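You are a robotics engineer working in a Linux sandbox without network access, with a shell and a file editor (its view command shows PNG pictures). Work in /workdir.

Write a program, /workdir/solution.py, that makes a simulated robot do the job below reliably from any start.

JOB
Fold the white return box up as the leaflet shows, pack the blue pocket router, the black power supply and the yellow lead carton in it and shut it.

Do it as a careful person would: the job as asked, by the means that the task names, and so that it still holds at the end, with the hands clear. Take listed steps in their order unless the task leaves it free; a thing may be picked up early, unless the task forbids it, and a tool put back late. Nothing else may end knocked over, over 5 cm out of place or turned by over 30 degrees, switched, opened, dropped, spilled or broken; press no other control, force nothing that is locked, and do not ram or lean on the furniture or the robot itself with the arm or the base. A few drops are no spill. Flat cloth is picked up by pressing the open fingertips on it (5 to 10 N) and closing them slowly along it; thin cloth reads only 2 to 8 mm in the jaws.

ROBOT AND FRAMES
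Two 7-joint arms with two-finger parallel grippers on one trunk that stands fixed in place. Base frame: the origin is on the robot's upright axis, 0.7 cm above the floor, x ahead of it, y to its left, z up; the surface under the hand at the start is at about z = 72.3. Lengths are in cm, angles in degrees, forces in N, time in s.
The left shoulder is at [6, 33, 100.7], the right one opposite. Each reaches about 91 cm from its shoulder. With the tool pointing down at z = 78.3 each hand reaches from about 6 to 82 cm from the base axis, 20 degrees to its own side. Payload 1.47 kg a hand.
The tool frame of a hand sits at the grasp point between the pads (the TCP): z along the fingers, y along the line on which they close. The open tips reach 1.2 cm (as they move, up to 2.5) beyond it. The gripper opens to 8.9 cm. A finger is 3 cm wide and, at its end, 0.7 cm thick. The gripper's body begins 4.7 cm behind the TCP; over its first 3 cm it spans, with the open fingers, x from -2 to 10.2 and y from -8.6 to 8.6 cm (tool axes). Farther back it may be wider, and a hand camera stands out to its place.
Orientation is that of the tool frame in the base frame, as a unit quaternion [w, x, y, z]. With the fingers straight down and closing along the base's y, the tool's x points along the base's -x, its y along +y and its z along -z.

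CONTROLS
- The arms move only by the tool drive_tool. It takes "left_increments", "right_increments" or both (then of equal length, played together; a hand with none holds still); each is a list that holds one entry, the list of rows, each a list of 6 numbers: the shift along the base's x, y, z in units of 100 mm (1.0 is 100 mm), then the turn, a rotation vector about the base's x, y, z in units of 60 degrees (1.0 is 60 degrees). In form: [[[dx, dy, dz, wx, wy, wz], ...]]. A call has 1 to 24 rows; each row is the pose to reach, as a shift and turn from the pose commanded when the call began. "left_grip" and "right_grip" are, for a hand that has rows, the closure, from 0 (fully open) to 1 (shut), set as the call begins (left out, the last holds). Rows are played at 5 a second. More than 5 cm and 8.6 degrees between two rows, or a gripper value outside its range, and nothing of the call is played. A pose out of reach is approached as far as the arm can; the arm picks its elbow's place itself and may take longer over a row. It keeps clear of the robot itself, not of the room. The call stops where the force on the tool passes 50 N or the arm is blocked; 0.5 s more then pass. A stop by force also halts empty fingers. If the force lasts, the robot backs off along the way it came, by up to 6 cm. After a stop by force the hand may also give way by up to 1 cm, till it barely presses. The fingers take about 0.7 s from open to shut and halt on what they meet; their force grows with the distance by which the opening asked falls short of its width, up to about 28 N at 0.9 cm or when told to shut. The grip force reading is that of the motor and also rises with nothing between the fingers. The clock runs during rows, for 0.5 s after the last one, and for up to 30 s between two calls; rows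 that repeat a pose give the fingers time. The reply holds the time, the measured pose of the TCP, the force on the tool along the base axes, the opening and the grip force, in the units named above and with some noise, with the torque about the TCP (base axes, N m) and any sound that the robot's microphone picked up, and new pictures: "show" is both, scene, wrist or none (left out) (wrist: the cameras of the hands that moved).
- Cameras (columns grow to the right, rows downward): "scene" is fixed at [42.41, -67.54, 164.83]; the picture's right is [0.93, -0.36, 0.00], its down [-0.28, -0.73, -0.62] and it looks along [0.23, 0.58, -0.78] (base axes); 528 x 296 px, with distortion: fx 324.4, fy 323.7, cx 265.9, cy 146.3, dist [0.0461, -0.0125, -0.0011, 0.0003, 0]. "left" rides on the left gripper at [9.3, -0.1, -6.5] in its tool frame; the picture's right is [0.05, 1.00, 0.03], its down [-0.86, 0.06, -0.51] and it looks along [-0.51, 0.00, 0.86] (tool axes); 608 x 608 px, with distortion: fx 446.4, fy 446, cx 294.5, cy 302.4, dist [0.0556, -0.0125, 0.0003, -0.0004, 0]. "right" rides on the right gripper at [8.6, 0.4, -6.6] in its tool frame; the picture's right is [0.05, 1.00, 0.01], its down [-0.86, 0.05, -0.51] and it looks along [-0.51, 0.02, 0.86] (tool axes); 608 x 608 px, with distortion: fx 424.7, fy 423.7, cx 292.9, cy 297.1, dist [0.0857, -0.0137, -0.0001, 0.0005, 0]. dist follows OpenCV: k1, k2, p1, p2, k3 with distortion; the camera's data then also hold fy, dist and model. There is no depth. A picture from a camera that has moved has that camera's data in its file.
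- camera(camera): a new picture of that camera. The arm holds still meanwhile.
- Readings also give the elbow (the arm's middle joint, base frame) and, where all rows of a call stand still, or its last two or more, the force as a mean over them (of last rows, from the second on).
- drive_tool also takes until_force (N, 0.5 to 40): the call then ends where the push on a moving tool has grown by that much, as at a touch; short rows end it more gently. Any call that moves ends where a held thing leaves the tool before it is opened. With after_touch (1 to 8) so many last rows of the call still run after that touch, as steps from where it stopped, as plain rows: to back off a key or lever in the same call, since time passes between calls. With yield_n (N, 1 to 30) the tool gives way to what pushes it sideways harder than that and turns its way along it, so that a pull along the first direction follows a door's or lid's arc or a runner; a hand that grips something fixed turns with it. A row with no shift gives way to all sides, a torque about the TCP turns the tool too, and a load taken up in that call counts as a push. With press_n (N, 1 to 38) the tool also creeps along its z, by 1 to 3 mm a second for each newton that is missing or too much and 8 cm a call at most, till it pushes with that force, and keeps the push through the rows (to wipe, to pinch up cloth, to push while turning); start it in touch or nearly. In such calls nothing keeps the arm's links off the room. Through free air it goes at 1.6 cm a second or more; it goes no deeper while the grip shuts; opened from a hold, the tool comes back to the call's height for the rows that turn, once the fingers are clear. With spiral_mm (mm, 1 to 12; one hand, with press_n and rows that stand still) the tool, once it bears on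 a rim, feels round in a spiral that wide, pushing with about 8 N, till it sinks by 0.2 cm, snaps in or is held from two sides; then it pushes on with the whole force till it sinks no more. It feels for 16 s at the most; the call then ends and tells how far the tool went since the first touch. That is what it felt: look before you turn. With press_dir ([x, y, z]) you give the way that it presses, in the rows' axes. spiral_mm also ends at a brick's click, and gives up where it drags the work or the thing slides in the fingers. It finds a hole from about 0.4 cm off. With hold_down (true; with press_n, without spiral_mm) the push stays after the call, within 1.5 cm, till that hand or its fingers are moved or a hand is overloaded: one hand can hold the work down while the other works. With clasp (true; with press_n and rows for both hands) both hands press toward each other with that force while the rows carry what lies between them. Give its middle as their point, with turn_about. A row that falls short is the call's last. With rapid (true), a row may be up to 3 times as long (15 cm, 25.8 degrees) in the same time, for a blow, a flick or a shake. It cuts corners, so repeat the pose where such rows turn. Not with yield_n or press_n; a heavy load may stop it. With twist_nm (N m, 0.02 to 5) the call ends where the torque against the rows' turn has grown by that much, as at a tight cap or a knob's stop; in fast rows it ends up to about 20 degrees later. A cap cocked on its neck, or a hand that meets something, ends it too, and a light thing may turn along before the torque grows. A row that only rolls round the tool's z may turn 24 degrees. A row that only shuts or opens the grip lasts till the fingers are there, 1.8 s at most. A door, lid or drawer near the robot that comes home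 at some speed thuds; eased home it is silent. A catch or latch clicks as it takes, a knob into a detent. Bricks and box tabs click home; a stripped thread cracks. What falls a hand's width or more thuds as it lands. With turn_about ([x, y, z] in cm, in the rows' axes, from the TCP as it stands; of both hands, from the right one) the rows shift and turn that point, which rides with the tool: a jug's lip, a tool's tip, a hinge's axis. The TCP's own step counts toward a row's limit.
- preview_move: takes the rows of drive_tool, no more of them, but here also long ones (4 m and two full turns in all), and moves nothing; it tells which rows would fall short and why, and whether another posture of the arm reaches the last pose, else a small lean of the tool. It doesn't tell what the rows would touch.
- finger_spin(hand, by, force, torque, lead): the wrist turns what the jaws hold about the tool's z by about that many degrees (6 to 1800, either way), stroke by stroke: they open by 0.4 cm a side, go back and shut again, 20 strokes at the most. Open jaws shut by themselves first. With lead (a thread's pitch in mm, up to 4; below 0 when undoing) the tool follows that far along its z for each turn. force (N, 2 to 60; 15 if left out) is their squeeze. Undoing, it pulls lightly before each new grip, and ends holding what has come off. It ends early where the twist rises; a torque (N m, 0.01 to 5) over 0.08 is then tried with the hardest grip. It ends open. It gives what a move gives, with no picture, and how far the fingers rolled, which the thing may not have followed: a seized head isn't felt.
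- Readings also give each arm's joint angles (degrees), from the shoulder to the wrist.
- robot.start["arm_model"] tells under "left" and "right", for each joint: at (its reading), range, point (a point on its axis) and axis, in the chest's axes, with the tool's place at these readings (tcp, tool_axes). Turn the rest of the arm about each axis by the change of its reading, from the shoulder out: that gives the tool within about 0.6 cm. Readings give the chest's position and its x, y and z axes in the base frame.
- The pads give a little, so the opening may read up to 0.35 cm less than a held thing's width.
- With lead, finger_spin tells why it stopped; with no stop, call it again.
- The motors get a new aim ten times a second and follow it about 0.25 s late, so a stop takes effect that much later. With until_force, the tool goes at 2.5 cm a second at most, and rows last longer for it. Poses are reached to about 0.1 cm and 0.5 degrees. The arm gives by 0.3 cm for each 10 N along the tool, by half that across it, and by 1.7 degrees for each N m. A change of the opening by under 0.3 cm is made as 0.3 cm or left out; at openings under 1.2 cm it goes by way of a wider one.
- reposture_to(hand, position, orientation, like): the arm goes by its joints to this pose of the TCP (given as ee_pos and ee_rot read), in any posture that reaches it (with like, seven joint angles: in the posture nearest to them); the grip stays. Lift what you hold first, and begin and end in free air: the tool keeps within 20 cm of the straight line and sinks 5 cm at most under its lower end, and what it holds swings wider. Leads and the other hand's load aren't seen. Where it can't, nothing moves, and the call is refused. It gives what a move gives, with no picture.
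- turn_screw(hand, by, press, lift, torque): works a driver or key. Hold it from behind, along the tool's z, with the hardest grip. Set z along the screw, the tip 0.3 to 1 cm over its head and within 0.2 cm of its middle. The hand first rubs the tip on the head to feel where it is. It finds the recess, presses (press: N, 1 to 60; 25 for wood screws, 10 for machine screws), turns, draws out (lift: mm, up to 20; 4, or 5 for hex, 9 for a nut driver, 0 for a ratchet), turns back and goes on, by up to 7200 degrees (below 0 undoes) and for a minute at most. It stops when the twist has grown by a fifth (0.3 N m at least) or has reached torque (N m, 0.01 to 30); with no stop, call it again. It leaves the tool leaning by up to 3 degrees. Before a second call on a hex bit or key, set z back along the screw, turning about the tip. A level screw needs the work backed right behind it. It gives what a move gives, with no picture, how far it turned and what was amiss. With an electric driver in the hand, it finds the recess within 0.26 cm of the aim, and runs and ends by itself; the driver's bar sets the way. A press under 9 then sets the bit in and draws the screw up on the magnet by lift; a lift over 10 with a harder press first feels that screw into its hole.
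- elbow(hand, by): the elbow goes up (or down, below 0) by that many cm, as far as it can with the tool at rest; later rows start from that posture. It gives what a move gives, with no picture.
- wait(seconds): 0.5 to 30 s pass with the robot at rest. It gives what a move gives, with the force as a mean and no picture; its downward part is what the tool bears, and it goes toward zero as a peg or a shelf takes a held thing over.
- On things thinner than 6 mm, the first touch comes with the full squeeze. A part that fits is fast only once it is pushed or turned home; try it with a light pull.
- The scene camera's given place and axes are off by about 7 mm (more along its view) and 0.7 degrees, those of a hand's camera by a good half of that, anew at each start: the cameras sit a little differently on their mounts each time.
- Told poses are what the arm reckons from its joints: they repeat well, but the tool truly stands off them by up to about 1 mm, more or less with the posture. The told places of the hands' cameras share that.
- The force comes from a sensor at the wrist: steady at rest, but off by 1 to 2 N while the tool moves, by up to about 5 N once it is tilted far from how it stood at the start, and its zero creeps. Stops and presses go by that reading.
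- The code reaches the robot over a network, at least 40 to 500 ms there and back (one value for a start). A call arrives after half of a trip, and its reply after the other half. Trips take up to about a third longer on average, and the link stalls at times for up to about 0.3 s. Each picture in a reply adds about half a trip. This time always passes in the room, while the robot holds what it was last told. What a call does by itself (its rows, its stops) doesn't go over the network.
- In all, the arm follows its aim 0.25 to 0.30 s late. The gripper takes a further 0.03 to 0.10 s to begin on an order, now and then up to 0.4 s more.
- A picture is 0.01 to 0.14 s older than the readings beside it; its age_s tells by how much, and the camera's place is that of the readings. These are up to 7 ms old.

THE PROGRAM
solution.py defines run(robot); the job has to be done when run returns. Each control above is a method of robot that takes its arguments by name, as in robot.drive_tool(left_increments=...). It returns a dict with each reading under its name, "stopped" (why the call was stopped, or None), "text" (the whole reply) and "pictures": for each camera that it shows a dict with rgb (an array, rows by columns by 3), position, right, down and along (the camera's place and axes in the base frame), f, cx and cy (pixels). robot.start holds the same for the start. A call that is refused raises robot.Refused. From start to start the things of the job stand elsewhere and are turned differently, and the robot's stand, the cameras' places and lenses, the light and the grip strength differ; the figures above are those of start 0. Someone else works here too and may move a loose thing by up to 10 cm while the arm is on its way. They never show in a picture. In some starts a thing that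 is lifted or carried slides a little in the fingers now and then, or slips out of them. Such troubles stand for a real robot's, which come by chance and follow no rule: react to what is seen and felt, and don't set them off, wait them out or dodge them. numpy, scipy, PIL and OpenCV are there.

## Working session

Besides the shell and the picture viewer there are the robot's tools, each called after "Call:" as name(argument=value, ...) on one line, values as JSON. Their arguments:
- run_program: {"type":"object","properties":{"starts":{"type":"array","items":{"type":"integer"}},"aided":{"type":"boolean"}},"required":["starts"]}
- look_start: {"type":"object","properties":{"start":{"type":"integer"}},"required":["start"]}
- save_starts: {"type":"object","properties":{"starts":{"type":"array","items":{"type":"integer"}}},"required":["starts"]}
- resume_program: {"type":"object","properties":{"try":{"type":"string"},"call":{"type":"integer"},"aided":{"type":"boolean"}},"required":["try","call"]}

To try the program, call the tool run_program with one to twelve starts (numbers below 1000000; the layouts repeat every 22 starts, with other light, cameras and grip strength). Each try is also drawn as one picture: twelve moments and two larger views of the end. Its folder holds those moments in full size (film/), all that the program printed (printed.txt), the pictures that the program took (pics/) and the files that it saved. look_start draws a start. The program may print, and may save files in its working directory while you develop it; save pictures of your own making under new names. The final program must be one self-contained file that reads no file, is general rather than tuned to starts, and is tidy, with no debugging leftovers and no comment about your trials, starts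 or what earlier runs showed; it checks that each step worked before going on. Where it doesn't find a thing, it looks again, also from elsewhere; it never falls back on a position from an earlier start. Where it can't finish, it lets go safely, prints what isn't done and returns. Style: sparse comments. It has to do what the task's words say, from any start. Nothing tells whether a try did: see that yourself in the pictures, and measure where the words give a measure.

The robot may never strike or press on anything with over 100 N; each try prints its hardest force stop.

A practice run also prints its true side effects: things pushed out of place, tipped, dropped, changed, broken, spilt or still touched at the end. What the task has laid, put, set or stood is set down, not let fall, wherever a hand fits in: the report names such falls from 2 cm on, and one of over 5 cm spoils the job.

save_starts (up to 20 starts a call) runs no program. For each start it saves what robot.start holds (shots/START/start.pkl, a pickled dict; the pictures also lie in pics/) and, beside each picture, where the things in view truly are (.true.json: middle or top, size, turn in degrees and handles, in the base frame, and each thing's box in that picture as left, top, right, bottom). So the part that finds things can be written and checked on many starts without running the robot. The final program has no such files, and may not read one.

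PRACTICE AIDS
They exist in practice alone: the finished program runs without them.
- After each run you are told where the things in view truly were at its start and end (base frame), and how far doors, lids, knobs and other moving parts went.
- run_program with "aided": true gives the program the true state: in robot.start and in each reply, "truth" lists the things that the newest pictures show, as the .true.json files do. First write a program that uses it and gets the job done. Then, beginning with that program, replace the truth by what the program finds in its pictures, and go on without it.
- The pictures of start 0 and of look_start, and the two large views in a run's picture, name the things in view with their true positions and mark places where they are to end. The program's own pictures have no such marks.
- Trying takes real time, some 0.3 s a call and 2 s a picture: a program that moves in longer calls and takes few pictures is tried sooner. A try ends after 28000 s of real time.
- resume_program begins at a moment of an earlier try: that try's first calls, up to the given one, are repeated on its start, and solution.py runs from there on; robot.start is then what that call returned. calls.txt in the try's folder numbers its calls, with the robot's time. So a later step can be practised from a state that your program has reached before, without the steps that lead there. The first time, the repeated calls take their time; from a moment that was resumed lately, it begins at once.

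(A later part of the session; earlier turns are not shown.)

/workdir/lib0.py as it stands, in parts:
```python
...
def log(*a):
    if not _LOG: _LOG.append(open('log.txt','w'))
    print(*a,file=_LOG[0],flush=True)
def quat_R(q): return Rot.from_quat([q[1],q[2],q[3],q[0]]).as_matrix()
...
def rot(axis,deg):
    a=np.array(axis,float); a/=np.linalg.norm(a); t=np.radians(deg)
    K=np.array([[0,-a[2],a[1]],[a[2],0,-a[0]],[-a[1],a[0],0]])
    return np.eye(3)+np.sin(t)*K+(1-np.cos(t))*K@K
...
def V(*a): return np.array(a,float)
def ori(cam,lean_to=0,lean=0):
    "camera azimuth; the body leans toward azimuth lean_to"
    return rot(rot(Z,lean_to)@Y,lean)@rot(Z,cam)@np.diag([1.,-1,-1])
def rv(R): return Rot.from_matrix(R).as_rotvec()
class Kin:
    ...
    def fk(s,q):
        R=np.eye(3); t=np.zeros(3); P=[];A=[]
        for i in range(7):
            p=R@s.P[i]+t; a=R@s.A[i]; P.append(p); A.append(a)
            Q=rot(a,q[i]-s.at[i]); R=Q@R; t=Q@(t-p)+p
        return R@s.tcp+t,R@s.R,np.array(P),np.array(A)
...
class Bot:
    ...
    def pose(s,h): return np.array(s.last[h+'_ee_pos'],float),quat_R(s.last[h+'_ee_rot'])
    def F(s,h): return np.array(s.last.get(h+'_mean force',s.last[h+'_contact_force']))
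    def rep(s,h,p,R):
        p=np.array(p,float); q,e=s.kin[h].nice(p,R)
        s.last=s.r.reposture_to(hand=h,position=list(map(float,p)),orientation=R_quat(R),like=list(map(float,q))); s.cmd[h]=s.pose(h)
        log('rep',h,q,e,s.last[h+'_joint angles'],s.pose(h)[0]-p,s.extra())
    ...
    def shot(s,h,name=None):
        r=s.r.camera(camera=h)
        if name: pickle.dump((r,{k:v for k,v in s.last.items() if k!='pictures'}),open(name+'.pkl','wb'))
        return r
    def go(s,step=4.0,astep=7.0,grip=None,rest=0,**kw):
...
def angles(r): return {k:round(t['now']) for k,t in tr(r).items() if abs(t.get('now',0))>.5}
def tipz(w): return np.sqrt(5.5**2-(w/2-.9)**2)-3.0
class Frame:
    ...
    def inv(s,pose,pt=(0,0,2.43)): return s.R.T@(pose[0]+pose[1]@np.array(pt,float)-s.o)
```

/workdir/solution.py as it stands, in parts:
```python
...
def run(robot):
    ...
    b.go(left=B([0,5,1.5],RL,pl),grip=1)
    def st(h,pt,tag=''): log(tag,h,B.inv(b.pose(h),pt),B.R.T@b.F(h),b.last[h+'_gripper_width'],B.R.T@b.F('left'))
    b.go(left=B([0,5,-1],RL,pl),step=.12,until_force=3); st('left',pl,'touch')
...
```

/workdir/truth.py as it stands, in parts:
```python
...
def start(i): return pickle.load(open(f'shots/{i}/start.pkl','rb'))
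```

Call:
run_program(starts=[7], aided=true)

```text
start 7: the program ran to its end; ended at 91 s after 39 calls; force stops 0; side effects: return box is still touched; picture: runs/007_start7/film.png
truly, at the start (base frame, cm): white return box middle [55.1, -11.3, 72.9], turned 3.0 degrees; blue pocket router middle [51.0, -36.8, 73.8], turned 72.0 degrees; white return box inside top [55.1, -11.1, 73.1], turned 3.0 degrees; black power supply middle [58.2, 32.3, 73.9], turned -36.0 degrees; yellow lead carton middle [66.0, -35.7, 73.9], turned 14.0 degrees; white return box left lid wing middle [42.6, 8.9, 72.9], turned to 0.0 degrees (shut 90.0, open 0.0); white return box lid middle [54.1, 9.2, 72.9], turned to 0.0 degrees (shut 90.0, open 0.0); white return box left back ear middle [42.1, -1.5, 72.9], turned to 0.0 degrees (shut 90.0, open 0.0); white return box back wall middle [54.6, -0.8, 72.9], turned to -0.0 degrees (shut 90.0, open 0.0); white return box lid flap middle [53.6, 18.7, 72.9], turned to 0.0 degrees (shut 90.0, open 0.0); white return box left side middle [42.6, -12.0, 72.9], turned to 0.0 degrees (shut 90.0, open 0.0); white return box right lid wing middle [65.6, 10.1, 72.9], turned to 0.0 degrees (shut 90.0, open 0.0); white return box right back ear middle [67.1, -0.2, 72.9], turned to 0.0 degrees (shut 90.0, open 0.0); white return box left front ear middle [43.2, -22.7, 72.9], turned to -0.0 degrees (shut 90.0, open 0.0); white return box inner wall middle [55.9, -27.1, 72.9], turned to 0.0 degrees (shut 90.0, open 0.0); white return box wall top middle [55.8, -24.5, 72.9], turned to -0.0 degrees (shut 90.0, open 0.0)
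truly, at the end (base frame, cm): white return box middle [55.6, -11.8, 72.9], turned 2.0 degrees; blue pocket router middle [51.0, -36.8, 73.8], turned 72.0 degrees; white return box inside top [55.6, -11.6, 73.1], turned 2.0 degrees; black power supply middle [58.2, 32.3, 73.9], turned -36.0 degrees; yellow lead carton middle [66.0, -35.7, 73.9], turned 14.0 degrees; white return box back wall middle [55.3, -1.2, 72.9], turned to 0.0 degrees (shut 90.0, open 0.0); white return box right side middle [68.1, -11.3, 73.2], turned to 5.0 degrees (shut 90.0, open 0.0); white return box left side middle [43.1, -12.2, 73.0], turned to 0.1 degrees (shut 90.0, open 0.0); white return box right back ear middle [67.8, -0.9, 73.2], turned to 0.0 degrees (shut 90.0, open 0.0); white return box left back ear middle [42.8, -1.7, 73.0], turned to 0.0 degrees (shut 90.0, open 0.0); white return box right front ear middle [68.5, -22.1, 73.2], turned to 0.0 degrees (shut 90.0, open 0.0); white return box front wall middle [56.0, -22.3, 73.0], turned to -0.0 degrees (shut 90.0, open 0.0); white return box lid middle [54.9, 8.8, 73.0], turned to -0.0 degrees (shut 90.0, open 0.0); white return box wall top middle [56.1, -25.0, 72.9], turned to -0.0 degrees (shut 90.0, open 0.0); white return box right lid wing middle [66.4, 9.5, 73.0], turned to 0.0 degrees (shut 90.0, open 0.0); white return box left lid wing middle [43.4, 8.7, 73.0], turned to 0.0 degrees (shut 90.0, open 0.0)
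truly, parts that move: white return box left lid wing turns from 90 (shut) to 0 (open) degrees: 0 at the start, 0 to 0 on the way, 0 at the end; white return box lid turns from 90 (shut) to 0 (open) degrees: 0 at the start, -0.1 to 0 on the way, -0 at the end; white return box left back ear turns from 90 (shut) to 0 (open) degrees: 0 at the start, 0 to 0 on the way, 0 at the end; white return box back wall turns from 90 (shut) to 0 (open) degrees: -0 at the start, -0 to -0 on the way, 0 at the end; white return box lid flap turns from 90 (shut) to 0 (open) degrees: 0 at the start, 0 to 0 on the way, 0 at the end; white return box left side turns from 90 (shut) to 0 (open) degrees: 0 at the start, 0 to 0.1 on the way, 0.1 at the end; white return box right lid wing turns from 90 (shut) to 0 (open) degrees: 0 at the start, 0 to 0 on the way, 0 at the end; white return box right back ear turns from 90 (shut) to 0 (open) degrees: 0 at the start, 0 to 0 on the way, 0 at the end
```

```bash
cd /workdir; cat $(ls -d runs/* | tail -1)/log.txt
```

```text
rep left [ 17.69   5.97  -0.03 113.63  28.97  54.79  94.78] 2.094391434500051e-06 [20.1, 5.9, -2.5, 113.7, 29.1, 54.8, 94.6] [0.   0.02 0.04] {'t': 5.7}
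rep right [ 14.45 -21.69   0.   137.5   -0.    64.19 101.56] 4.212118938740033e-05 [14.9, -21.7, -0.4, 137.6, -0.3, 64.2, 101.7] [-0.03 -0.01  0.01] {'t': 11.6}
  ! {'stopped': 'stopped in row 12 (left hand): the force on the tool changed by as much as was asked; the commanded pose now l', 't': '18.1'}
touch left [0.08 5.04 0.28] [ 0.28 -0.31  0.2 ] 0.0 [ 0.28 -0.31  0.2 ]
  ! {'t': '20.4'}
hold left [0.33 4.87 0.21] [-7.18  5.87 21.71] 0.0 [-7.18  5.87 21.71]
 right [-15.44  -2.97   0.08] [ 0.02  0.18 -0.18] 4.44 [-7.51  5.84 27.08]
 right [-14.49  -3.     0.04] [-0.1   0.01  0.  ] 4.44 [-7.04  5.26 26.8 ]
30 right [-13.81  -3.02   2.2 ] [-0.01 -0.04 -0.07] 4.44 [-6.56  5.02 26.46]
{} {'name': 'white return box', 'centre': [55.5, -11.5, 72.9], 'size': [20.3, 16.3, 0.3], 'yaw': 3.0, 'tilt': 0, 'foot_top_z': [72.8, 73.1]}
 right [15.38 -2.95  0.11] [-0.08 -0.04  0.03] 4.44 [-5.86  4.57 27.06]
 right [15.   -3.08  0.51] [10.45  0.67 -0.6 ] 4.69 [-5.8  4.2 27.2]
30 right [13.78 -2.97  2.21] [-0.3  -0.01 -0.17] 4.44 [-5.65  3.56 26.68]
{'right side': 5} {'name': 'white return box', 'centre': [55.5, -11.7, 72.9], 'size': [20.3, 16.3, 0.3], 'yaw': 2.0, 'tilt': 0, 'foot_top_z': [72.8, 73.1]}
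13.5 right [13.48 -2.97  2.4 ] [-0.07 -0.02 -0.03] 4.44 [-5.35  3.27 26.48]
13 right [12.94 -3.    2.65] [-0.1  -0.08 -0.09] 4.44 [-5.15  3.11 26.31]
12 right [12.06 -2.96  3.01] [-0.04 -0.07 -0.05] 4.44 [-5.44  3.13 27.32]
11 right [11.   -2.96  3.35] [-0.02 -0.1  -0.03] 4.44 [-5.35  2.94 27.47]
10.4 right [10.39 -2.98  3.48] [-0.02 -0.03 -0.21] 4.44 [-5.17  2.82 27.33]
10 right [10.03 -2.97  3.54] [ 0.23 -0.09 -0.24] 4.44 [-5.01  2.68 27.26]
9.5 right [ 9.57 -2.96  3.56] [ 0.12 -0.04 -0.19] 4.44 [-4.9   2.58 27.19]
9 right [ 9.05 -2.99  3.53] [-0.01 -0.01 -0.16] 4.44 [-4.72  2.46 27.1 ]
8.5 right [ 8.54 -2.97  3.49] [ 0.13 -0.03 -0.19] 4.44 [-4.63  2.38 27.07]
{'right side': 5}
9 right [ 9.04 -2.94  3.56] [ 0.24 -0.14 -0.2 ] 4.44 [-4.43  2.29 26.95]
9.5 right [ 9.53 -2.97  3.53] [ 0.23  0.09 -0.15] 4.44 [-4.29  2.2  26.78]
10 right [10.07 -3.    3.48] [ 0.25 -0.09 -0.19] 4.44 [-4.16  2.1  26.71]
10.5 right [10.51 -2.97  3.51] [ 0.23 -0.01 -0.17] 4.44 [-4.07  2.02 26.68]
11 right [11.04 -2.93  3.54] [ 0.21 -0.06 -0.23] 4.44 [-3.98  1.97 26.63]
11.5 right [11.56 -3.    3.52] [ 0.26 -0.   -0.09] 4.44 [-3.92  1.85 26.53]
12 right [12.04 -3.    3.54] [ 0.31  0.07 -0.11] 4.44 [-3.81  1.81 26.47]
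13 right [13.05 -2.95  3.49] [ 0.4  -0.   -0.12] 4.44 [-3.67  2.14 26.58]
14 right [14.01 -3.02  3.54] [ 0.39  0.04 -0.09] 4.44 [-3.54  2.56 26.53]
{'right side': 5}
{'right side': 5}
```

```bash
cd /workdir
cat >> lib0.py <<'E'
KQ=np.array([1500,1500,1000,1000,1000,800,800.])*100
def push(b,h,pose,F,pt=(0,0,2.43)):
    "pose to command so that the tool stands at pose and exerts F at pt"
    t,R,P,A=b.kin[h].fk(b.last[h+'_joint angles'])
    dq=np.cross(A,t+R@np.array(pt,float)-P)@np.array(F,float)/KQ
    return pose[0]+np.cross(A,t-P).T@dq, Rot.from_rotvec(A.T@dq).as_matrix()@pose[1]
E
cat lib0.py > solution.py; cat >> solution.py <<'E'
def run(robot):
    b=Bot(robot); B=Frame([55.1,-11.3,72.8],2.9)
    RL=ori(90,90,25); RR=ori(-90)
    b.rep('left',*B([0,20,22],RL))
    b.rep('right',*B([10,-12,22],RR))
    pl=(1.5,0,2.43)
    w=4.4
    b.go(left=B([0,5,1.5],RL,pl),grip=1)
    def st(h,pt,tag=''): log(tag,h,B.inv(b.pose(h),pt),'cmd',B.inv(b.cmd[h],pt),B.R.T@b.F(h),b.last[h+'_gripper_width'],B.R.T@b.F('left'),B.inv(b.pose('left'),pl))
    b.go(left=B([0,5,.3],RL,pl),step=.4,rest=2); st('left',pl,'touch')
    for f in (10,25):
        b.go(left=push(b,'left',B([0,5,.27],RL,pl),[0,0,-f],pl),step=.3,rest=2); st('left',pl,f)
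    for s,lean in [(1,5)]:
        pr=(0,-s*w/2,tipz(w))
        RR=rot(Y,s*lean)@ori(-90)
        b.go(right=[B([s*15.6,-3,9],RR,pr),B([s*15.6,-3,1],RR,pr)],grip=.5,rest=2)
        for z in [.1,0,-.1,-.2]:
            b.go(right=B([s*15.6,-3,z],RR,pr),rest=2); st('right',pr)
        def P(u,z,fu,fz): return push(b,'right',B([s*u,-3,z],RR,pr),B.R@V(s*fu,0,fz),pr)
        b.go(right=P(14.85,0,0,-1),step=.3,rest=2); st('right',pr); b.shot('right','a0')
        b.go(right=P(14.8,0,-6,-1),step=.3,rest=2); st('right',pr); b.shot('right','a1')
        for a in [0,2,4,6,10,15,20,30]:
            t=np.radians(a); r=4.6
            b.go(right=P(10.15+r*np.cos(t),r*np.sin(t),-6*np.cos(t),-6*np.sin(t)+1),rest=2); st('right',pr,a)
            if a in (4,10,30): log(angles(b.shot('right',f'a{a}')))
        for u,z in [(13.5,2.3),(13,2.6),(12,3),(11,3.3),(10.4,3.5),(10,3.5),(9.5,3.5),(9,3.5),(8.5,3.5)]:
            b.go(right=B([s*u,-3,z],RR,pr),rest=2); st('right',pr,u)
        log(angles(b.shot('right')))
        for u in [9,9.5,10,10.5,11,11.5,12,13,14]:
            b.go(right=B([s*u,-3,3.5],RR,pr),rest=2); st('right',pr,u)
        b.go(right=B([s*14,-3,10],RR,pr)); log(angles(b.shot('right')))
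        robot.wait(seconds=20); log(angles(b.shot('right')))
E
```

```text
(no output)
```

Call:
run_program(starts=[7], aided=true)

```text
start 7: the program ran to its end; ended at 97 s after 49 calls; force stops 0; side effects: return box is still touched; picture: runs/008_start7/film.png
truly, at the start (base frame, cm): white return box middle [55.1, -11.3, 72.9], turned 3.0 degrees; blue pocket router middle [51.0, -36.8, 73.8], turned 72.0 degrees; white return box inside top [55.1, -11.1, 73.1], turned 3.0 degrees; black power supply middle [58.2, 32.3, 73.9], turned -36.0 degrees; yellow lead carton middle [66.0, -35.7, 73.9], turned 14.0 degrees; white return box left lid wing middle [42.6, 8.9, 72.9], turned to 0.0 degrees (shut 90.0, open 0.0); white return box lid middle [54.1, 9.2, 72.9], turned to 0.0 degrees (shut 90.0, open 0.0); white return box left back ear middle [42.1, -1.5, 72.9], turned to 0.0 degrees (shut 90.0, open 0.0); white return box back wall middle [54.6, -0.8, 72.9], turned to -0.0 degrees (shut 90.0, open 0.0); white return box lid flap middle [53.6, 18.7, 72.9], turned to 0.0 degrees (shut 90.0, open 0.0); white return box left side middle [42.6, -12.0, 72.9], turned to 0.0 degrees (shut 90.0, open 0.0); white return box right lid wing middle [65.6, 10.1, 72.9], turned to 0.0 degrees (shut 90.0, open 0.0); white return box right back ear middle [67.1, -0.2, 72.9], turned to 0.0 degrees (shut 90.0, open 0.0); white return box left front ear middle [43.2, -22.7, 72.9], turned to -0.0 degrees (shut 90.0, open 0.0); white return box inner wall middle [55.9, -27.1, 72.9], turned to 0.0 degrees (shut 90.0, open 0.0); white return box wall top middle [55.8, -24.5, 72.9], turned to -0.0 degrees (shut 90.0, open 0.0)
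truly, at the end (base frame, cm): white return box middle [54.8, -11.2, 72.9], turned 3.0 degrees; blue pocket router middle [51.0, -36.8, 73.8], turned 72.0 degrees; white return box inside top [54.8, -11.0, 73.1], turned 3.0 degrees; black power supply middle [58.2, 32.3, 73.9], turned -36.0 degrees; yellow lead carton middle [66.0, -35.7, 73.9], turned 14.0 degrees; white return box back wall middle [54.4, -0.7, 72.9], turned to 0.0 degrees (shut 90.0, open 0.0); white return box right side middle [67.4, -10.6, 73.0], turned to 0.5 degrees (shut 90.0, open 0.0); white return box left side middle [42.3, -11.8, 73.0], turned to 0.0 degrees (shut 90.0, open 0.0); white return box left back ear middle [41.9, -1.3, 73.0], turned to 0.0 degrees (shut 90.0, open 0.0); white return box right back ear middle [66.8, -0.1, 73.0], turned to 0.0 degrees (shut 90.0, open 0.0); white return box right front ear middle [67.8, -21.3, 73.0], turned to 0.0 degrees (shut 90.0, open 0.0); white return box front wall middle [55.3, -21.7, 73.0], turned to 0.0 degrees (shut 90.0, open 0.0); white return box lid middle [53.9, 9.3, 72.9], turned to -0.0 degrees (shut 90.0, open 0.0); white return box wall top middle [55.5, -24.4, 73.0], turned to -0.0 degrees (shut 90.0, open 0.0); white return box left front ear middle [42.9, -22.5, 73.0], turned to 0.0 degrees (shut 90.0, open 0.0); white return box left lid wing middle [42.4, 9.1, 73.0], turned to 0.0 degrees (shut 90.0, open 0.0)
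truly, parts that move: white return box left lid wing turns from 90 (shut) to 0 (open) degrees: 0 at the start, 0 to 0 on the way, 0 at the end; white return box lid turns from 90 (shut) to 0 (open) degrees: 0 at the start, 0 to 0 on the way, -0 at the end; white return box left back ear turns from 90 (shut) to 0 (open) degrees: 0 at the start, 0 to 0 on the way, 0 at the end; white return box back wall turns from 90 (shut) to 0 (open) degrees: -0 at the start, -0 to -0 on the way, 0 at the end; white return box lid flap turns from 90 (shut) to 0 (open) degrees: 0 at the start, 0 to 0 on the way, 0 at the end; white return box left side turns from 90 (shut) to 0 (open) degrees: 0 at the start, 0 to 0 on the way, 0 at the end; white return box right lid wing turns from 90 (shut) to 0 (open) degrees: 0 at the start, 0 to 0 on the way, 0 at the end; white return box right back ear turns from 90 (shut) to 0 (open) degrees: 0 at the start, 0 to 0 on the way, 0 at the end
```

```bash
cd /workdir; cat $(ls -d runs/* | tail -1)/log.txt
```

```text
rep left [ 17.69   5.97  -0.03 113.63  28.97  54.79  94.78] 2.094391434500051e-06 [20.1, 5.9, -2.5, 113.8, 29.4, 54.5, 94.5] [ 0.06  0.05 -0.03] {'t': 5.6}
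rep right [ 9.71 26.89  0.   79.97 -0.   73.13 96.82] 0.0003041800154936837 [10.4, 27.0, -1.0, 79.7, 0.6, 73.4, 96.4] [ 0.02 -0.04  0.05] {'t': 11.5}
touch left [-0.04  4.98  0.33] cmd [0.  5.  0.3] [-0.04 -0.07 -0.04] 0.0 [-0.04 -0.07 -0.04] [-0.04  4.98  0.33]
10 left [-0.09  5.03  0.25] cmd [-0.25  5.2  -0.16] [ 1.12 -0.9   3.91] 0.0 [ 1.12 -0.9   3.91] [-0.09  5.03  0.25]
25 left [-0.14  5.07  0.24] cmd [-0.63  5.5  -0.79] [ 3.07 -2.55 10.32] 0.0 [ 3.07 -2.55 10.32] [-0.14  5.07  0.24]
 right [15.56 -2.97  0.08] cmd [15.6 -3.   0.1] [-0.08  0.    0.29] 4.44 [ 2.26 -1.78 10.88] [-0.24  5.14  0.23]
 right [15.6  -2.96  0.08] cmd [15.6 -3.   0. ] [-0.4  -0.24  1.38] 4.44 [ 2.25 -1.77 10.81] [-0.25  5.14  0.23]
 right [15.63 -2.96  0.03] cmd [15.6 -3.  -0.1] [-0.45 -0.46  3.02] 4.44 [ 2.23 -1.7  10.86] [-0.25  5.14  0.23]
 right [15.73 -2.97 -0.  ] cmd [15.6 -3.  -0.2] [-0.26 -0.54  3.66] 4.49 [ 2.2  -1.66 10.88] [-0.25  5.14  0.23]
 right [14.83 -3.03  0.06] cmd [14.82 -3.01 -0.05] [ 1.26 -0.25  2.2 ] 4.49 [ 2.08 -1.52 11.  ] [-0.25  5.14  0.23]
 right [14.78 -3.02  0.06] cmd [14.57 -2.95 -0.23] [ 2.06 -0.76  4.2 ] 4.51 [ 2.03 -1.48 11.02] [-0.27  5.16  0.23]
0 right [14.68 -2.98  0.05] cmd [14.58 -2.94 -0.14] [ 2.1  -0.63  3.15] 4.49 [ 1.9  -1.4  11.12] [-0.27  5.16  0.23]
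2 right [14.67 -2.97  0.06] cmd [14.57 -2.94  0.01] [ 2.19 -1.15  2.19] 4.49 [ 1.83 -1.32 11.16] [-0.27  5.16  0.23]
4 right [14.61 -2.99  0.07] cmd [14.55 -2.94  0.17] [ 3.5  -0.88  0.06] 4.51 [ 1.14 -0.8  11.62] [-0.27  5.16  0.27]
{}
6 right [14.57 -2.99  0.17] cmd [14.53 -2.94  0.32] [ 3.95 -0.8  -0.66] 4.51 [ 0.4  -0.31 12.05] [-0.29  5.17  0.27]
10 right [14.51 -3.01  0.46] cmd [14.48 -2.94  0.62] [ 4.08 -0.68 -1.2 ] 4.51 [ 0.09 -0.12 12.21] [-0.31  5.16  0.27]
{'right side': 5}
15 right [14.35 -2.93  0.94] cmd [14.38 -2.95  0.99] [ 0.15 -0.15 -0.11] 4.44 [-0.26  0.02 12.23] [-0.37  5.2   0.26]
20 right [14.2  -2.89  1.3 ] cmd [14.25 -2.95  1.36] [-0.06  0.   -0.09] 4.44 [-0.27 -0.01 12.23] [-0.37  5.2   0.26]
30 right [13.8  -2.96  1.98] cmd [13.9  -2.96  2.05] [ 0.01 -0.08  0.03] 4.44 [-0.26  0.02 12.27] [-0.37  5.2   0.26]
{}
13.5 right [13.42 -2.97  2.22] cmd [13.5 -3.   2.3] [ 0.02 -0.05 -0.24] 4.44 [-0.27  0.06 12.22] [-0.37  5.2   0.26]
13 right [12.98 -2.96  2.55] cmd [13.  -3.   2.6] [ 0.01 -0.01 -0.21] 4.44 [-0.29  0.04 12.3 ] [-0.37  5.2   0.26]
12 right [11.97 -3.    2.95] cmd [12. -3.  3.] [ 0.06 -0.11 -0.23] 4.44 [-0.31  0.03 12.28] [-0.37  5.2   0.26]
11 right [10.94 -2.97  3.24] cmd [11.  -3.   3.3] [-0.08  0.16 -0.21] 4.44 [-0.29 -0.01 12.27] [-0.37  5.2   0.26]
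10.4 right [10.34 -3.    3.42] cmd [10.4 -3.   3.5] [ 0.12 -0.14 -0.09] 4.44 [-0.27  0.02 12.24] [-0.37  5.2   0.26]
10 right [ 9.97 -2.98  3.48] cmd [10.  -3.   3.5] [ 0.16 -0.03 -0.21] 4.44 [-0.28  0.05 12.28] [-0.37  5.2   0.26]
9.5 right [ 9.46 -3.01  3.47] cmd [ 9.5 -3.   3.5] [ 0.29 -0.04 -0.18] 4.44 [-0.27  0.01 12.24] [-0.37  5.2   0.26]
9 right [ 8.96 -3.02  3.44] cmd [ 9.  -3.   3.5] [ 0.15 -0.1  -0.22] 4.44 [-0.27  0.07 12.24] [-0.37  5.2   0.26]
8.5 right [ 8.44 -3.03  3.48] cmd [ 8.5 -3.   3.5] [ 0.12 -0.02 -0.12] 4.44 [-0.26  0.04 12.2 ] [-0.37  5.2   0.26]
{}
9 right [ 8.95 -3.02  3.48] cmd [ 9.  -3.   3.5] [ 0.18  0.02 -0.16] 4.44 [-0.28  0.07 12.25] [-0.37  5.2   0.26]
9.5 right [ 9.46 -3.02  3.43] cmd [ 9.5 -3.   3.5] [ 0.2  -0.02 -0.2 ] 4.44 [-0.28  0.09 12.25] [-0.37  5.2   0.26]
10 right [ 9.92 -2.99  3.47] cmd [10.  -3.   3.5] [ 0.32 -0.09 -0.17] 4.44 [-0.26  0.03 12.22] [-0.37  5.2   0.26]
10.5 right [10.41 -3.    3.48] cmd [10.5 -3.   3.5] [ 0.35  0.03 -0.1 ] 4.44 [-0.25  0.04 12.25] [-0.37  5.2   0.26]
11 right [10.96 -3.04  3.43] cmd [11.  -3.   3.5] [ 0.3  -0.02 -0.15] 4.44 [-0.25  0.01 12.2 ] [-0.37  5.2   0.26]
11.5 right [11.43 -3.01  3.44] cmd [11.5 -3.   3.5] [ 0.26 -0.01 -0.19] 4.44 [-0.28  0.05 12.26] [-0.37  5.2   0.26]
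12 right [11.92 -3.01  3.48] cmd [12.  -3.   3.5] [ 0.32 -0.01 -0.28] 4.44 [-0.27  0.01 12.22] [-0.37  5.2   0.26]
13 right [12.87 -2.96  3.4 ] cmd [13.  -3.   3.5] [ 0.31 -0.06 -0.21] 4.44 [-0.22  0.04 12.22] [-0.37  5.2   0.26]
14 right [13.93 -2.96  3.46] cmd [14.  -3.   3.5] [ 0.38 -0.05 -0.09] 4.44 [-0.32 -0.   12.28] [-0.37  5.2   0.26]
{}
{}
```

```bash
cd /workdir; cat lib0.py > solution.py; cat >> solution.py <<'E'
def run(robot):
    b=Bot(robot); D=[]
    def rec(h,tag): D.append((h,tag,b.cmd[h],{k:v for k,v in b.last.items() if k.startswith(h)}))
    W=Frame([0,0,72.8],0)
    b.rep('left',*W([50,45,15],ori(0)))
    b.rep('right',*W([50,-50,15],ori(0)))
    for h,xy,R in [('left',(45,42),ori(0)),('left',(72,22),ori(0)),('right',(73,-24),ori(0,180,25)),('right',(55,-50),ori(0,-90,25))]:
        b.go(**{h:[W([*xy,10],R),W([*xy,1],R)]},grip=1,rest=3); rec(h,'free')
        for d in [(0,0,-.3),(0,0,-1.2),(-.8,0,-1.8),(-1.4,0,-1.8),(-.3,0,-1.8),(-.8,.5,-1.8),(-.8,-.5,-1.8)]:
            b.go(**{h:W(V(*xy,0)+d,R)},step=.4,rest=3); rec(h,'load')
        b.go(**{h:W([*xy,10],R)})
    h='left'; xy=(55,45)
    for g,w in [(1,0),(.5,4.4),(0,8.88)]:
        for az,lean in ([(0,0),(90,10),(90,20),(90,30),(90,42),(180,10),(180,25),(180,45),(180,58),(0,25)] if g==1 else [(0,0),(90,10),(90,20),(90,35),(90,48)]):
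            R=ori(0,az,lean); pt=(0 if az==90 or lean==0 else 1.5*np.cos(np.radians(az)),-(w/2+.65)*(az==90),tipz(w))
            b.go(left=[W([*xy,4],R,pt)],grip=g,rest=3)
            b.go(left=[W([*xy,.7],R,pt)],rest=2); rec(h,'free')
            b.go(left=W([xy[0]-.2,xy[1],-.5],R,pt),step=.4,rest=3); rec(h,'geo')
            log(w,az,lean,W.inv(b.pose(h),pt),b.F(h),b.last['left_wrist_torque'],b.last['left_gripper_width'])
            b.go(left=[W([*xy,4],R,pt)])
    pickle.dump((D,robot.start['arm_model'],robot.start['chest position']),open('cal.pkl','wb'))
E
```

```text
(no output)
```

Call:
run_program(starts=[7], aided=true)

```text
start 7: the program ran to its end; ended at 232 s after 118 calls; force stops 0; side effects: none; picture: runs/009_start7/film.png
truly, at the start (base frame, cm): white return box middle [55.1, -11.3, 72.9], turned 3.0 degrees; blue pocket router middle [51.0, -36.8, 73.8], turned 72.0 degrees; white return box inside top [55.1, -11.1, 73.1], turned 3.0 degrees; black power supply middle [58.2, 32.3, 73.9], turned -36.0 degrees; yellow lead carton middle [66.0, -35.7, 73.9], turned 14.0 degrees; white return box left lid wing middle [42.6, 8.9, 72.9], turned to 0.0 degrees (shut 90.0, open 0.0); white return box lid middle [54.1, 9.2, 72.9], turned to 0.0 degrees (shut 90.0, open 0.0); white return box left back ear middle [42.1, -1.5, 72.9], turned to 0.0 degrees (shut 90.0, open 0.0); white return box back wall middle [54.6, -0.8, 72.9], turned to -0.0 degrees (shut 90.0, open 0.0); white return box lid flap middle [53.6, 18.7, 72.9], turned to 0.0 degrees (shut 90.0, open 0.0); white return box left side middle [42.6, -12.0, 72.9], turned to 0.0 degrees (shut 90.0, open 0.0); white return box right lid wing middle [65.6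, 10.1, 72.9], turned to 0.0 degrees (shut 90.0, open 0.0); white return box right back ear middle [67.1, -0.2, 72.9], turned to 0.0 degrees (shut 90.0, open 0.0); white return box left front ear middle [43.2, -22.7, 72.9], turned to -0.0 degrees (shut 90.0, open 0.0); white return box inner wall middle [55.9, -27.1, 72.9], turned to 0.0 degrees (shut 90.0, open 0.0); white return box wall top middle [55.8, -24.5, 72.9], turned to -0.0 degrees (shut 90.0, open 0.0)
truly, at the end (base frame, cm): white return box middle [55.1, -11.3, 72.9], turned 3.0 degrees; blue pocket router middle [51.0, -36.8, 73.8], turned 72.0 degrees; white return box inside top [55.1, -11.1, 73.1], turned 3.0 degrees; black power supply middle [58.2, 32.3, 73.9], turned -36.0 degrees; yellow lead carton middle [66.0, -35.7, 73.9], turned 14.0 degrees; white return box lid flap middle [53.6, 18.7, 72.9], turned to 0.0 degrees (shut 90.0, open 0.0); white return box inner wall middle [55.9, -27.1, 72.9], turned to 0.0 degrees (shut 90.0, open 0.0); white return box wall top middle [55.8, -24.5, 72.9], turned to -0.0 degrees (shut 90.0, open 0.0); white return box front wall middle [55.7, -21.8, 72.9], turned to -0.0 degrees (shut 90.0, open 0.0); white return box left front ear middle [43.2, -22.7, 72.9], turned to -0.0 degrees (shut 90.0, open 0.0); white return box lid middle [54.1, 9.2, 72.9], turned to 0.0 degrees (shut 90.0, open 0.0); white return box right front ear middle [68.2, -21.4, 72.9], turned to -0.0 degrees (shut 90.0, open 0.0); white return box right lid wing middle [65.6, 10.1, 72.9], turned to 0.0 degrees (shut 90.0, open 0.0); white return box left lid wing middle [42.6, 8.9, 72.9], turned to 0.0 degrees (shut 90.0, open 0.0); white return box left side middle [42.6, -12.0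, 72.9], turned to 0.0 degrees (shut 90.0, open 0.0); white return box right side middle [67.6, -10.7, 72.9], turned to 0.0 degrees (shut 90.0, open 0.0)
truly, parts that move: white return box left lid wing turns from 90 (shut) to 0 (open) degrees: 0 at the start, 0 to 0 on the way, 0 at the end; white return box lid turns from 90 (shut) to 0 (open) degrees: 0 at the start, 0 to 0 on the way, 0 at the end; white return box left back ear turns from 90 (shut) to 0 (open) degrees: 0 at the start, 0 to 0 on the way, 0 at the end; white return box back wall turns from 90 (shut) to 0 (open) degrees: -0 at the start, -0 to -0 on the way, -0 at the end; white return box lid flap turns from 90 (shut) to 0 (open) degrees: 0 at the start, 0 to 0 on the way, 0 at the end; white return box left side turns from 90 (shut) to 0 (open) degrees: 0 at the start, 0 to 0 on the way, 0 at the end; white return box right lid wing turns from 90 (shut) to 0 (open) degrees: 0 at the start, 0 to 0 on the way, 0 at the end; white return box right back ear turns from 90 (shut) to 0 (open) degrees: 0 at the start, 0 to 0 on the way, 0 at the end
```

```bash
cd /workdir; R=$(ls -d runs/* | tail -1); cat $R/log.txt; cat > fitk.py <<'E'
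from lib0 import *; import sys
from scipy.optimize import nnls
D,am,ch=pickle.load(open(sys.argv[1]+'/cal.pkl','rb'))
K={h:Kin(am[h],np.array(ch)) for h in am}
A_=[];y=[];out=[]
for h,tag,cmd,l in D:
    F=np.array(l[h+'_mean force']); T=np.array(l[h+'_wrist_torque'])*100
    if tag=='free': F0,T0=F,T; continue
    if tag!='load': continue
    F=F-F0; T=T-T0
    p=np.array(l[h+'_ee_pos']); R=quat_R(l[h+'_ee_rot'])
    t,_,P,A=K[h].fk(l[h+'_joint angles'])
    J=np.vstack([np.cross(A,t-P).T,A.T]); w=np.r_[F,T]; tau=J.T@w
    z=R[:,2]
    cols=[J[:,i]*tau[i] for i in range(7)]+[np.r_[z*(z@F),0,0,0],np.r_[F-z*(z@F),0,0,0],np.r_[0,0,0,T]]
    S=np.array([1,1,1,20,20,20])
    d=np.r_[p-cmd[0],rv(R@cmd[1].T)]
    A_.append(np.array(cols).T*S[:,None]); y.append(d*S); out.append(F)
A=np.vstack(A_); yy=np.concatenate(y); sc=np.linalg.norm(A,axis=0)
x,r=nnls(A/sc,yy); x/=sc
print('k',1/(x[:7]+1e-12)/100,x[7:]*10,r/np.sqrt(len(yy)))
for a,d,F in list(zip(A_,y,out))[::2]: print(F,d,a@x-d)
E
python3 fitk.py $R
```

```text
rep left [-15.26   1.85  -0.   125.99   0.    52.17 -15.26] 0.00016931370307815362 [0.6, 2.1, -16.1, 125.8, 0.9, 52.3, -16.0] [ 0.01  0.03 -0.06] {'t': 3.5}
rep right [-21.14   4.64  -0.   122.58  -0.    52.77 -21.14] 7.490440083458305e-05 [-11.8, 4.7, -9.6, 122.7, 1.0, 52.6, -21.9] [-0.03 -0.05 -0.03] {'t': 7.2}
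0 0 0 [54.81 44.96 -0.01] [-3.81 -0.71  8.33] [-0.06, 0.1, 0.0] 0.0
0 90 10 [54.86 44.99 -0.05] [-2.16 -1.56  7.38] [-0.03, 0.11, 0.04] 0.0
0 90 20 [54.87 45.   -0.07] [-0.77 -0.49  5.98] [-0.03, 0.08, 0.02] 0.0
0 90 30 [54.84 45.02 -0.11] [-1.4   0.19  5.45] [-0.04, 0.09, -0.01] 0.0
0 90 42 [54.82 44.96 -0.12] [-2.9  -0.74  6.8 ] [-0.15, 0.09, 0.01] 0.0
0 180 10 [54.89 44.98 -0.02] [-1.72 -1.42  6.88] [-0.04, 0.13, 0.02] 0.0
0 180 25 [54.85 44.97  0.01] [-1.44 -1.67  7.32] [-0.07, 0.02, -0.01] 0.0
0 180 45 [54.87 44.94 -0.02] [-2.75 -0.13  8.04] [0.03, -0.03, 0.0] 0.0
0 180 58 [54.84 44.97 -0.01] [-2.63  0.56  7.15] [0.03, -0.09, -0.03] 0.0
0 0 25 [54.85 44.93  0.02] [-2.08 -1.65  8.81] [-0.01, 0.06, 0.01] 0.0
4.4 0 0 [54.88 44.99 -0.  ] [-2.72 -0.78  8.84] [-0.12, 0.13, 0.0] 4.51
4.4 90 10 [54.87 45.16 -0.13] [-0.91  0.87  4.71] [0.15, 0.1, 0.01] 4.51
4.4 90 20 [54.86 45.2  -0.18] [-0.1   1.02  4.11] [0.16, 0.11, -0.03] 4.51
4.4 90 35 [54.87 45.2  -0.28] [-0.78  1.98  2.96] [0.05, 0.07, -0.01] 4.51
4.4 90 48 [54.91 45.18 -0.23] [0.34 1.38 3.55] [0.09, 0.03, -0.04] 4.49
8.88 0 0 [54.9  44.95 -0.01] [-3.22 -1.28  9.18] [-0.2, 0.14, -0.03] 8.91
8.88 90 10 [54.92 45.1  -0.08] [0.46 0.95 3.93] [0.23, 0.06, -0.01] 8.91
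8.88 90 20 [54.85 45.15 -0.17] [-0.44  1.54  3.29] [0.19, 0.04, 0.02] 8.95
8.88 90 35 [54.9  45.17 -0.28] [0.2  1.36 2.47] [0.17, 0.07, -0.05] 8.95
8.88 90 48 [54.87 45.14 -0.32] [0.35 1.   2.26] [0.11, -0.02, -0.01] 8.91
k [1.57e+03 1.20e+03 7.32e+02 7.40e+02 6.39e+02 7.88e+02 1.00e+10] [0.32 0.21 0.  ] 0.04996552351304569
[-3.76 -1.49  7.69] [ 0.   -0.07  0.31  0.04  0.   -0.  ] [-0.05  0.02 -0.01 -0.06  0.01 -0.  ]
[-2.7  -3.82 34.93] [ 0.79 -0.08  1.81  0.12 -0.12  0.  ] [-0.01  0.03  0.   -0.13 -0.02 -0.01]
[-11.43  -3.89  39.6 ] [ 0.3  -0.07  1.81  0.04 -0.04 -0.04] [ 0.    0.03  0.   -0.11 -0.    0.02]
[-3.11  4.83 34.48] [ 0.78  0.41  1.82  0.24 -0.12  0.  ] [-0.02  0.03  0.   -0.15 -0.04  0.03]
[-7.16  1.88 15.87] [ 0.05 -0.02  1.19  0.08 -0.04  0.  ] [ 0.12  0.07 -0.05 -0.08 -0.    0.  ]
[ 9.37  0.53 17.09] [ 1.07 -0.02  1.82  0.04 -0.64  0.  ] [ 0.09  0.04  0.08 -0.1   0.04  0.02]
[-0.08 -3.21 19.72] [ 0.61 -0.55  1.81 -0.12 -0.28 -0.04] [ 0.05  0.11 -0.04 -0.04  0.03  0.02]
[-6.15 -0.81 12.69] [ 0.12  0.07  0.95  0.08 -0.02  0.02] [-0.   -0.05  0.   -0.06 -0.1  -0.01]
[-3.53 -1.68 27.76] [ 0.89  0.06  2.46  0.09 -0.52 -0.02] [-0.04 -0.05  0.03  0.01 -0.05  0.01]
[-12.5   -1.76  31.29] [ 0.45  0.07  2.45  0.09 -0.27 -0.02] [-0.01 -0.01 -0.01 -0.04 -0.05 -0.  ]
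[-1.63  2.57 26.27] [ 0.9   0.55  2.46  0.23 -0.6   0.05] [-0.01 -0.1  -0.01 -0.06 -0.02 -0.02]
[-12.65   4.43  27.47] [ 0.08  0.04  1.38  0.1  -0.01  0.04] [-0.1  -0.03 -0.05 -0.01  0.01 -0.03]
[ 9.99  4.34 29.34] [ 1.41  0.05  2.01 -0.01 -0.55  0.08] [ 0.02 -0.01  0.09 -0.02  0.01 -0.06]
[ 0.42 -1.15 30.54] [ 0.85 -0.45  1.97 -0.18 -0.29  0.02] [-0.01 -0.04  0.    0.03  0.03 -0.01]
```

```bash
cd /workdir
python3 - <<'E'
s=open('/workdir/lib0.py').read()
s=s[:s.index('KQ=')]+'''KQ=np.array([1570,1200,732,740,639,788,1e4])*100
def push(b,h,pose,F,pt=(0,0,2.43)):
    "pose to command so that the tool stands at pose and exerts F at pt"
    F=np.array(F,float)
    t,R,P,A=b.kin[h].fk(b.last[h+'_joint angles']); z=pose[1][:,2]
    dq=np.cross(A,t+R@np.array(pt,float)-P)@F/KQ
    return pose[0]+np.cross(A,t-P).T@dq+.021*F+.011*z*(z@F), Rot.from_rotvec(A.T@dq).as_matrix()@pose[1]
'''
open('/workdir/lib0.py','w').write(s)
E
cat lib0.py > solution.py; cat >> solution.py <<'E'
def run(robot):
    b=Bot(robot); B=Frame([55.1,-11.3,72.8],2.9)
    RL=ori(90,90,25); RR=ori(-90)
    b.rep('left',*B([0,20,22],RL))
    b.rep('right',*B([10,-12,22],RR))
    pl=(1.5,0,2.43)
    w=4.4
    b.go(left=B([0,5,1.5],RL,pl),grip=1)
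    def st(h,pt,tag=''): log(tag,h,B.inv(b.pose(h),pt),B.R.T@b.F(h),b.last[h+'_gripper_width'],'L',B.R.T@b.F('left'),B.inv(b.pose('left'),pl))
    b.go(left=B([0,5,.3],RL,pl),step=.4,rest=2); st('left',pl,'touch')
    for f in (28,):
        b.go(left=push(b,'left',B([0,5,.27],RL,pl),[0,0,-f],pl),step=.4,rest=2); st('left',pl,f)
    for s,lean in [(1,3)]:
        pr=(0,-s*w/2,tipz(w))
        RR=rot(Y,s*lean)@ori(-90)
        b.go(right=[B([s*15.6,-1,9],RR,pr),B([s*15.6,-1,1],RR,pr)],grip=.5,rest=2)
        def P(u,z,fu,fz): return push(b,'right',B([s*u,-1,z],RR,pr),B.R@V(s*fu,0,fz),pr)
        b.go(right=[P(15.4,0,0,-1),P(14.85,0,0,-1)],step=.3,rest=2); st('right',pr)
        b.go(right=P(14.75,0,-10,-1),step=.3,rest=2); st('right',pr); b.shot('right','a1')
        for a in [0,2,4,6,10,15,20,30]:
            t=np.radians(a); r=4.6; N=10-a*.1
            b.go(right=P(10.15+r*np.cos(t),r*np.sin(t),-N*np.cos(t),-N*np.sin(t)+1),rest=2); st('right',pr,a)
            if a in (10,30): log(angles(b.shot('right',f'a{a}')))
        for u,z in [(13.5,2.3),(13,2.6),(12,3),(11,3.3),(10.4,3.5),(10,3.5),(9.5,3.5),(9,3.5),(8.5,3.5)]:
            b.go(right=B([s*u,-1,z],RR,pr),rest=2); st('right',pr,u)
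        log(angles(b.shot('right')))
        for u in [9,9.5,10,10.5,11,11.5,12,13,14]:
            b.go(right=B([s*u,-1,3.5],RR,pr),rest=2); st('right',pr,u)
        b.go(right=B([s*14,-1,10],RR,pr)); log(angles(b.shot('right')))
        robot.wait(seconds=20); log(angles(b.shot('right')))
E
```

```text
(no output)
```

Call:
run_program(starts=[7], aided=true)

```text
start 7: the program ran to its end; ended at 92 s after 42 calls; force stops 0; side effects: return box is still touched; picture: runs/010_start7/film.png
truly, at the start (base frame, cm): white return box middle [55.1, -11.3, 72.9], turned 3.0 degrees; blue pocket router middle [51.0, -36.8, 73.8], turned 72.0 degrees; white return box inside top [55.1, -11.1, 73.1], turned 3.0 degrees; black power supply middle [58.2, 32.3, 73.9], turned -36.0 degrees; yellow lead carton middle [66.0, -35.7, 73.9], turned 14.0 degrees; white return box left lid wing middle [42.6, 8.9, 72.9], turned to 0.0 degrees (shut 90.0, open 0.0); white return box lid middle [54.1, 9.2, 72.9], turned to 0.0 degrees (shut 90.0, open 0.0); white return box left back ear middle [42.1, -1.5, 72.9], turned to 0.0 degrees (shut 90.0, open 0.0); white return box back wall middle [54.6, -0.8, 72.9], turned to -0.0 degrees (shut 90.0, open 0.0); white return box lid flap middle [53.6, 18.7, 72.9], turned to 0.0 degrees (shut 90.0, open 0.0); white return box left side middle [42.6, -12.0, 72.9], turned to 0.0 degrees (shut 90.0, open 0.0); white return box right lid wing middle [65.6, 10.1, 72.9], turned to 0.0 degrees (shut 90.0, open 0.0); white return box right back ear middle [67.1, -0.2, 72.9], turned to 0.0 degrees (shut 90.0, open 0.0); white return box left front ear middle [43.2, -22.7, 72.9], turned to -0.0 degrees (shut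 90.0, open 0.0); white return box inner wall middle [55.9, -27.1, 72.9], turned to 0.0 degrees (shut 90.0, open 0.0); white return box wall top middle [55.8, -24.5, 72.9], turned to -0.0 degrees (shut 90.0, open 0.0)
truly, at the end (base frame, cm): white return box middle [54.4, -11.2, 72.9], turned 2.0 degrees; blue pocket router middle [51.0, -36.8, 73.8], turned 72.0 degrees; white return box inside top [54.4, -11.0, 73.1], turned 2.0 degrees; black power supply middle [58.2, 32.3, 73.9], turned -36.0 degrees; yellow lead carton middle [66.0, -35.7, 73.9], turned 14.0 degrees; white return box back wall middle [54.0, -0.7, 72.9], turned to 0.0 degrees (shut 90.0, open 0.0); white return box right side middle [66.9, -10.7, 73.0], turned to 1.3 degrees (shut 90.0, open 0.0); white return box right back ear middle [66.5, -0.3, 73.0], turned to 0.0 degrees (shut 90.0, open 0.0); white return box left side middle [41.9, -11.7, 73.0], turned to 0.0 degrees (shut 90.0, open 0.0); white return box left back ear middle [41.5, -1.2, 73.0], turned to 0.0 degrees (shut 90.0, open 0.0); white return box front wall middle [54.8, -21.7, 73.0], turned to 0.0 degrees (shut 90.0, open 0.0); white return box right front ear middle [67.3, -21.5, 73.0], turned to -0.0 degrees (shut 90.0, open 0.0); white return box lid middle [53.6, 9.3, 72.9], turned to -0.0 degrees (shut 90.0, open 0.0); white return box wall top middle [54.9, -24.4, 73.0], turned to -0.0 degrees (shut 90.0, open 0.0); white return box right lid wing middle [65.1, 10.0, 73.0], turned to 0.0 degrees (shut 90.0, open 0.0); box leaflet middle [87.7, -11.9, 86.1], turned -84.0 degrees
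truly, parts that move: white return box left lid wing turns from 90 (shut) to 0 (open) degrees: 0 at the start, 0 to 0 on the way, 0 at the end; white return box lid turns from 90 (shut) to 0 (open) degrees: 0 at the start, 0 to 0 on the way, -0 at the end; white return box left back ear turns from 90 (shut) to 0 (open) degrees: 0 at the start, 0 to 0 on the way, 0 at the end; white return box back wall turns from 90 (shut) to 0 (open) degrees: -0 at the start, -0 to -0 on the way, 0 at the end; white return box lid flap turns from 90 (shut) to 0 (open) degrees: 0 at the start, 0 to 0 on the way, 0 at the end; white return box left side turns from 90 (shut) to 0 (open) degrees: 0 at the start, 0 to 0 on the way, 0 at the end; white return box right lid wing turns from 90 (shut) to 0 (open) degrees: 0 at the start, 0 to 0 on the way, 0 at the end; white return box right back ear turns from 90 (shut) to 0 (open) degrees: 0 at the start, 0 to 0 on the way, 0 at the end
```

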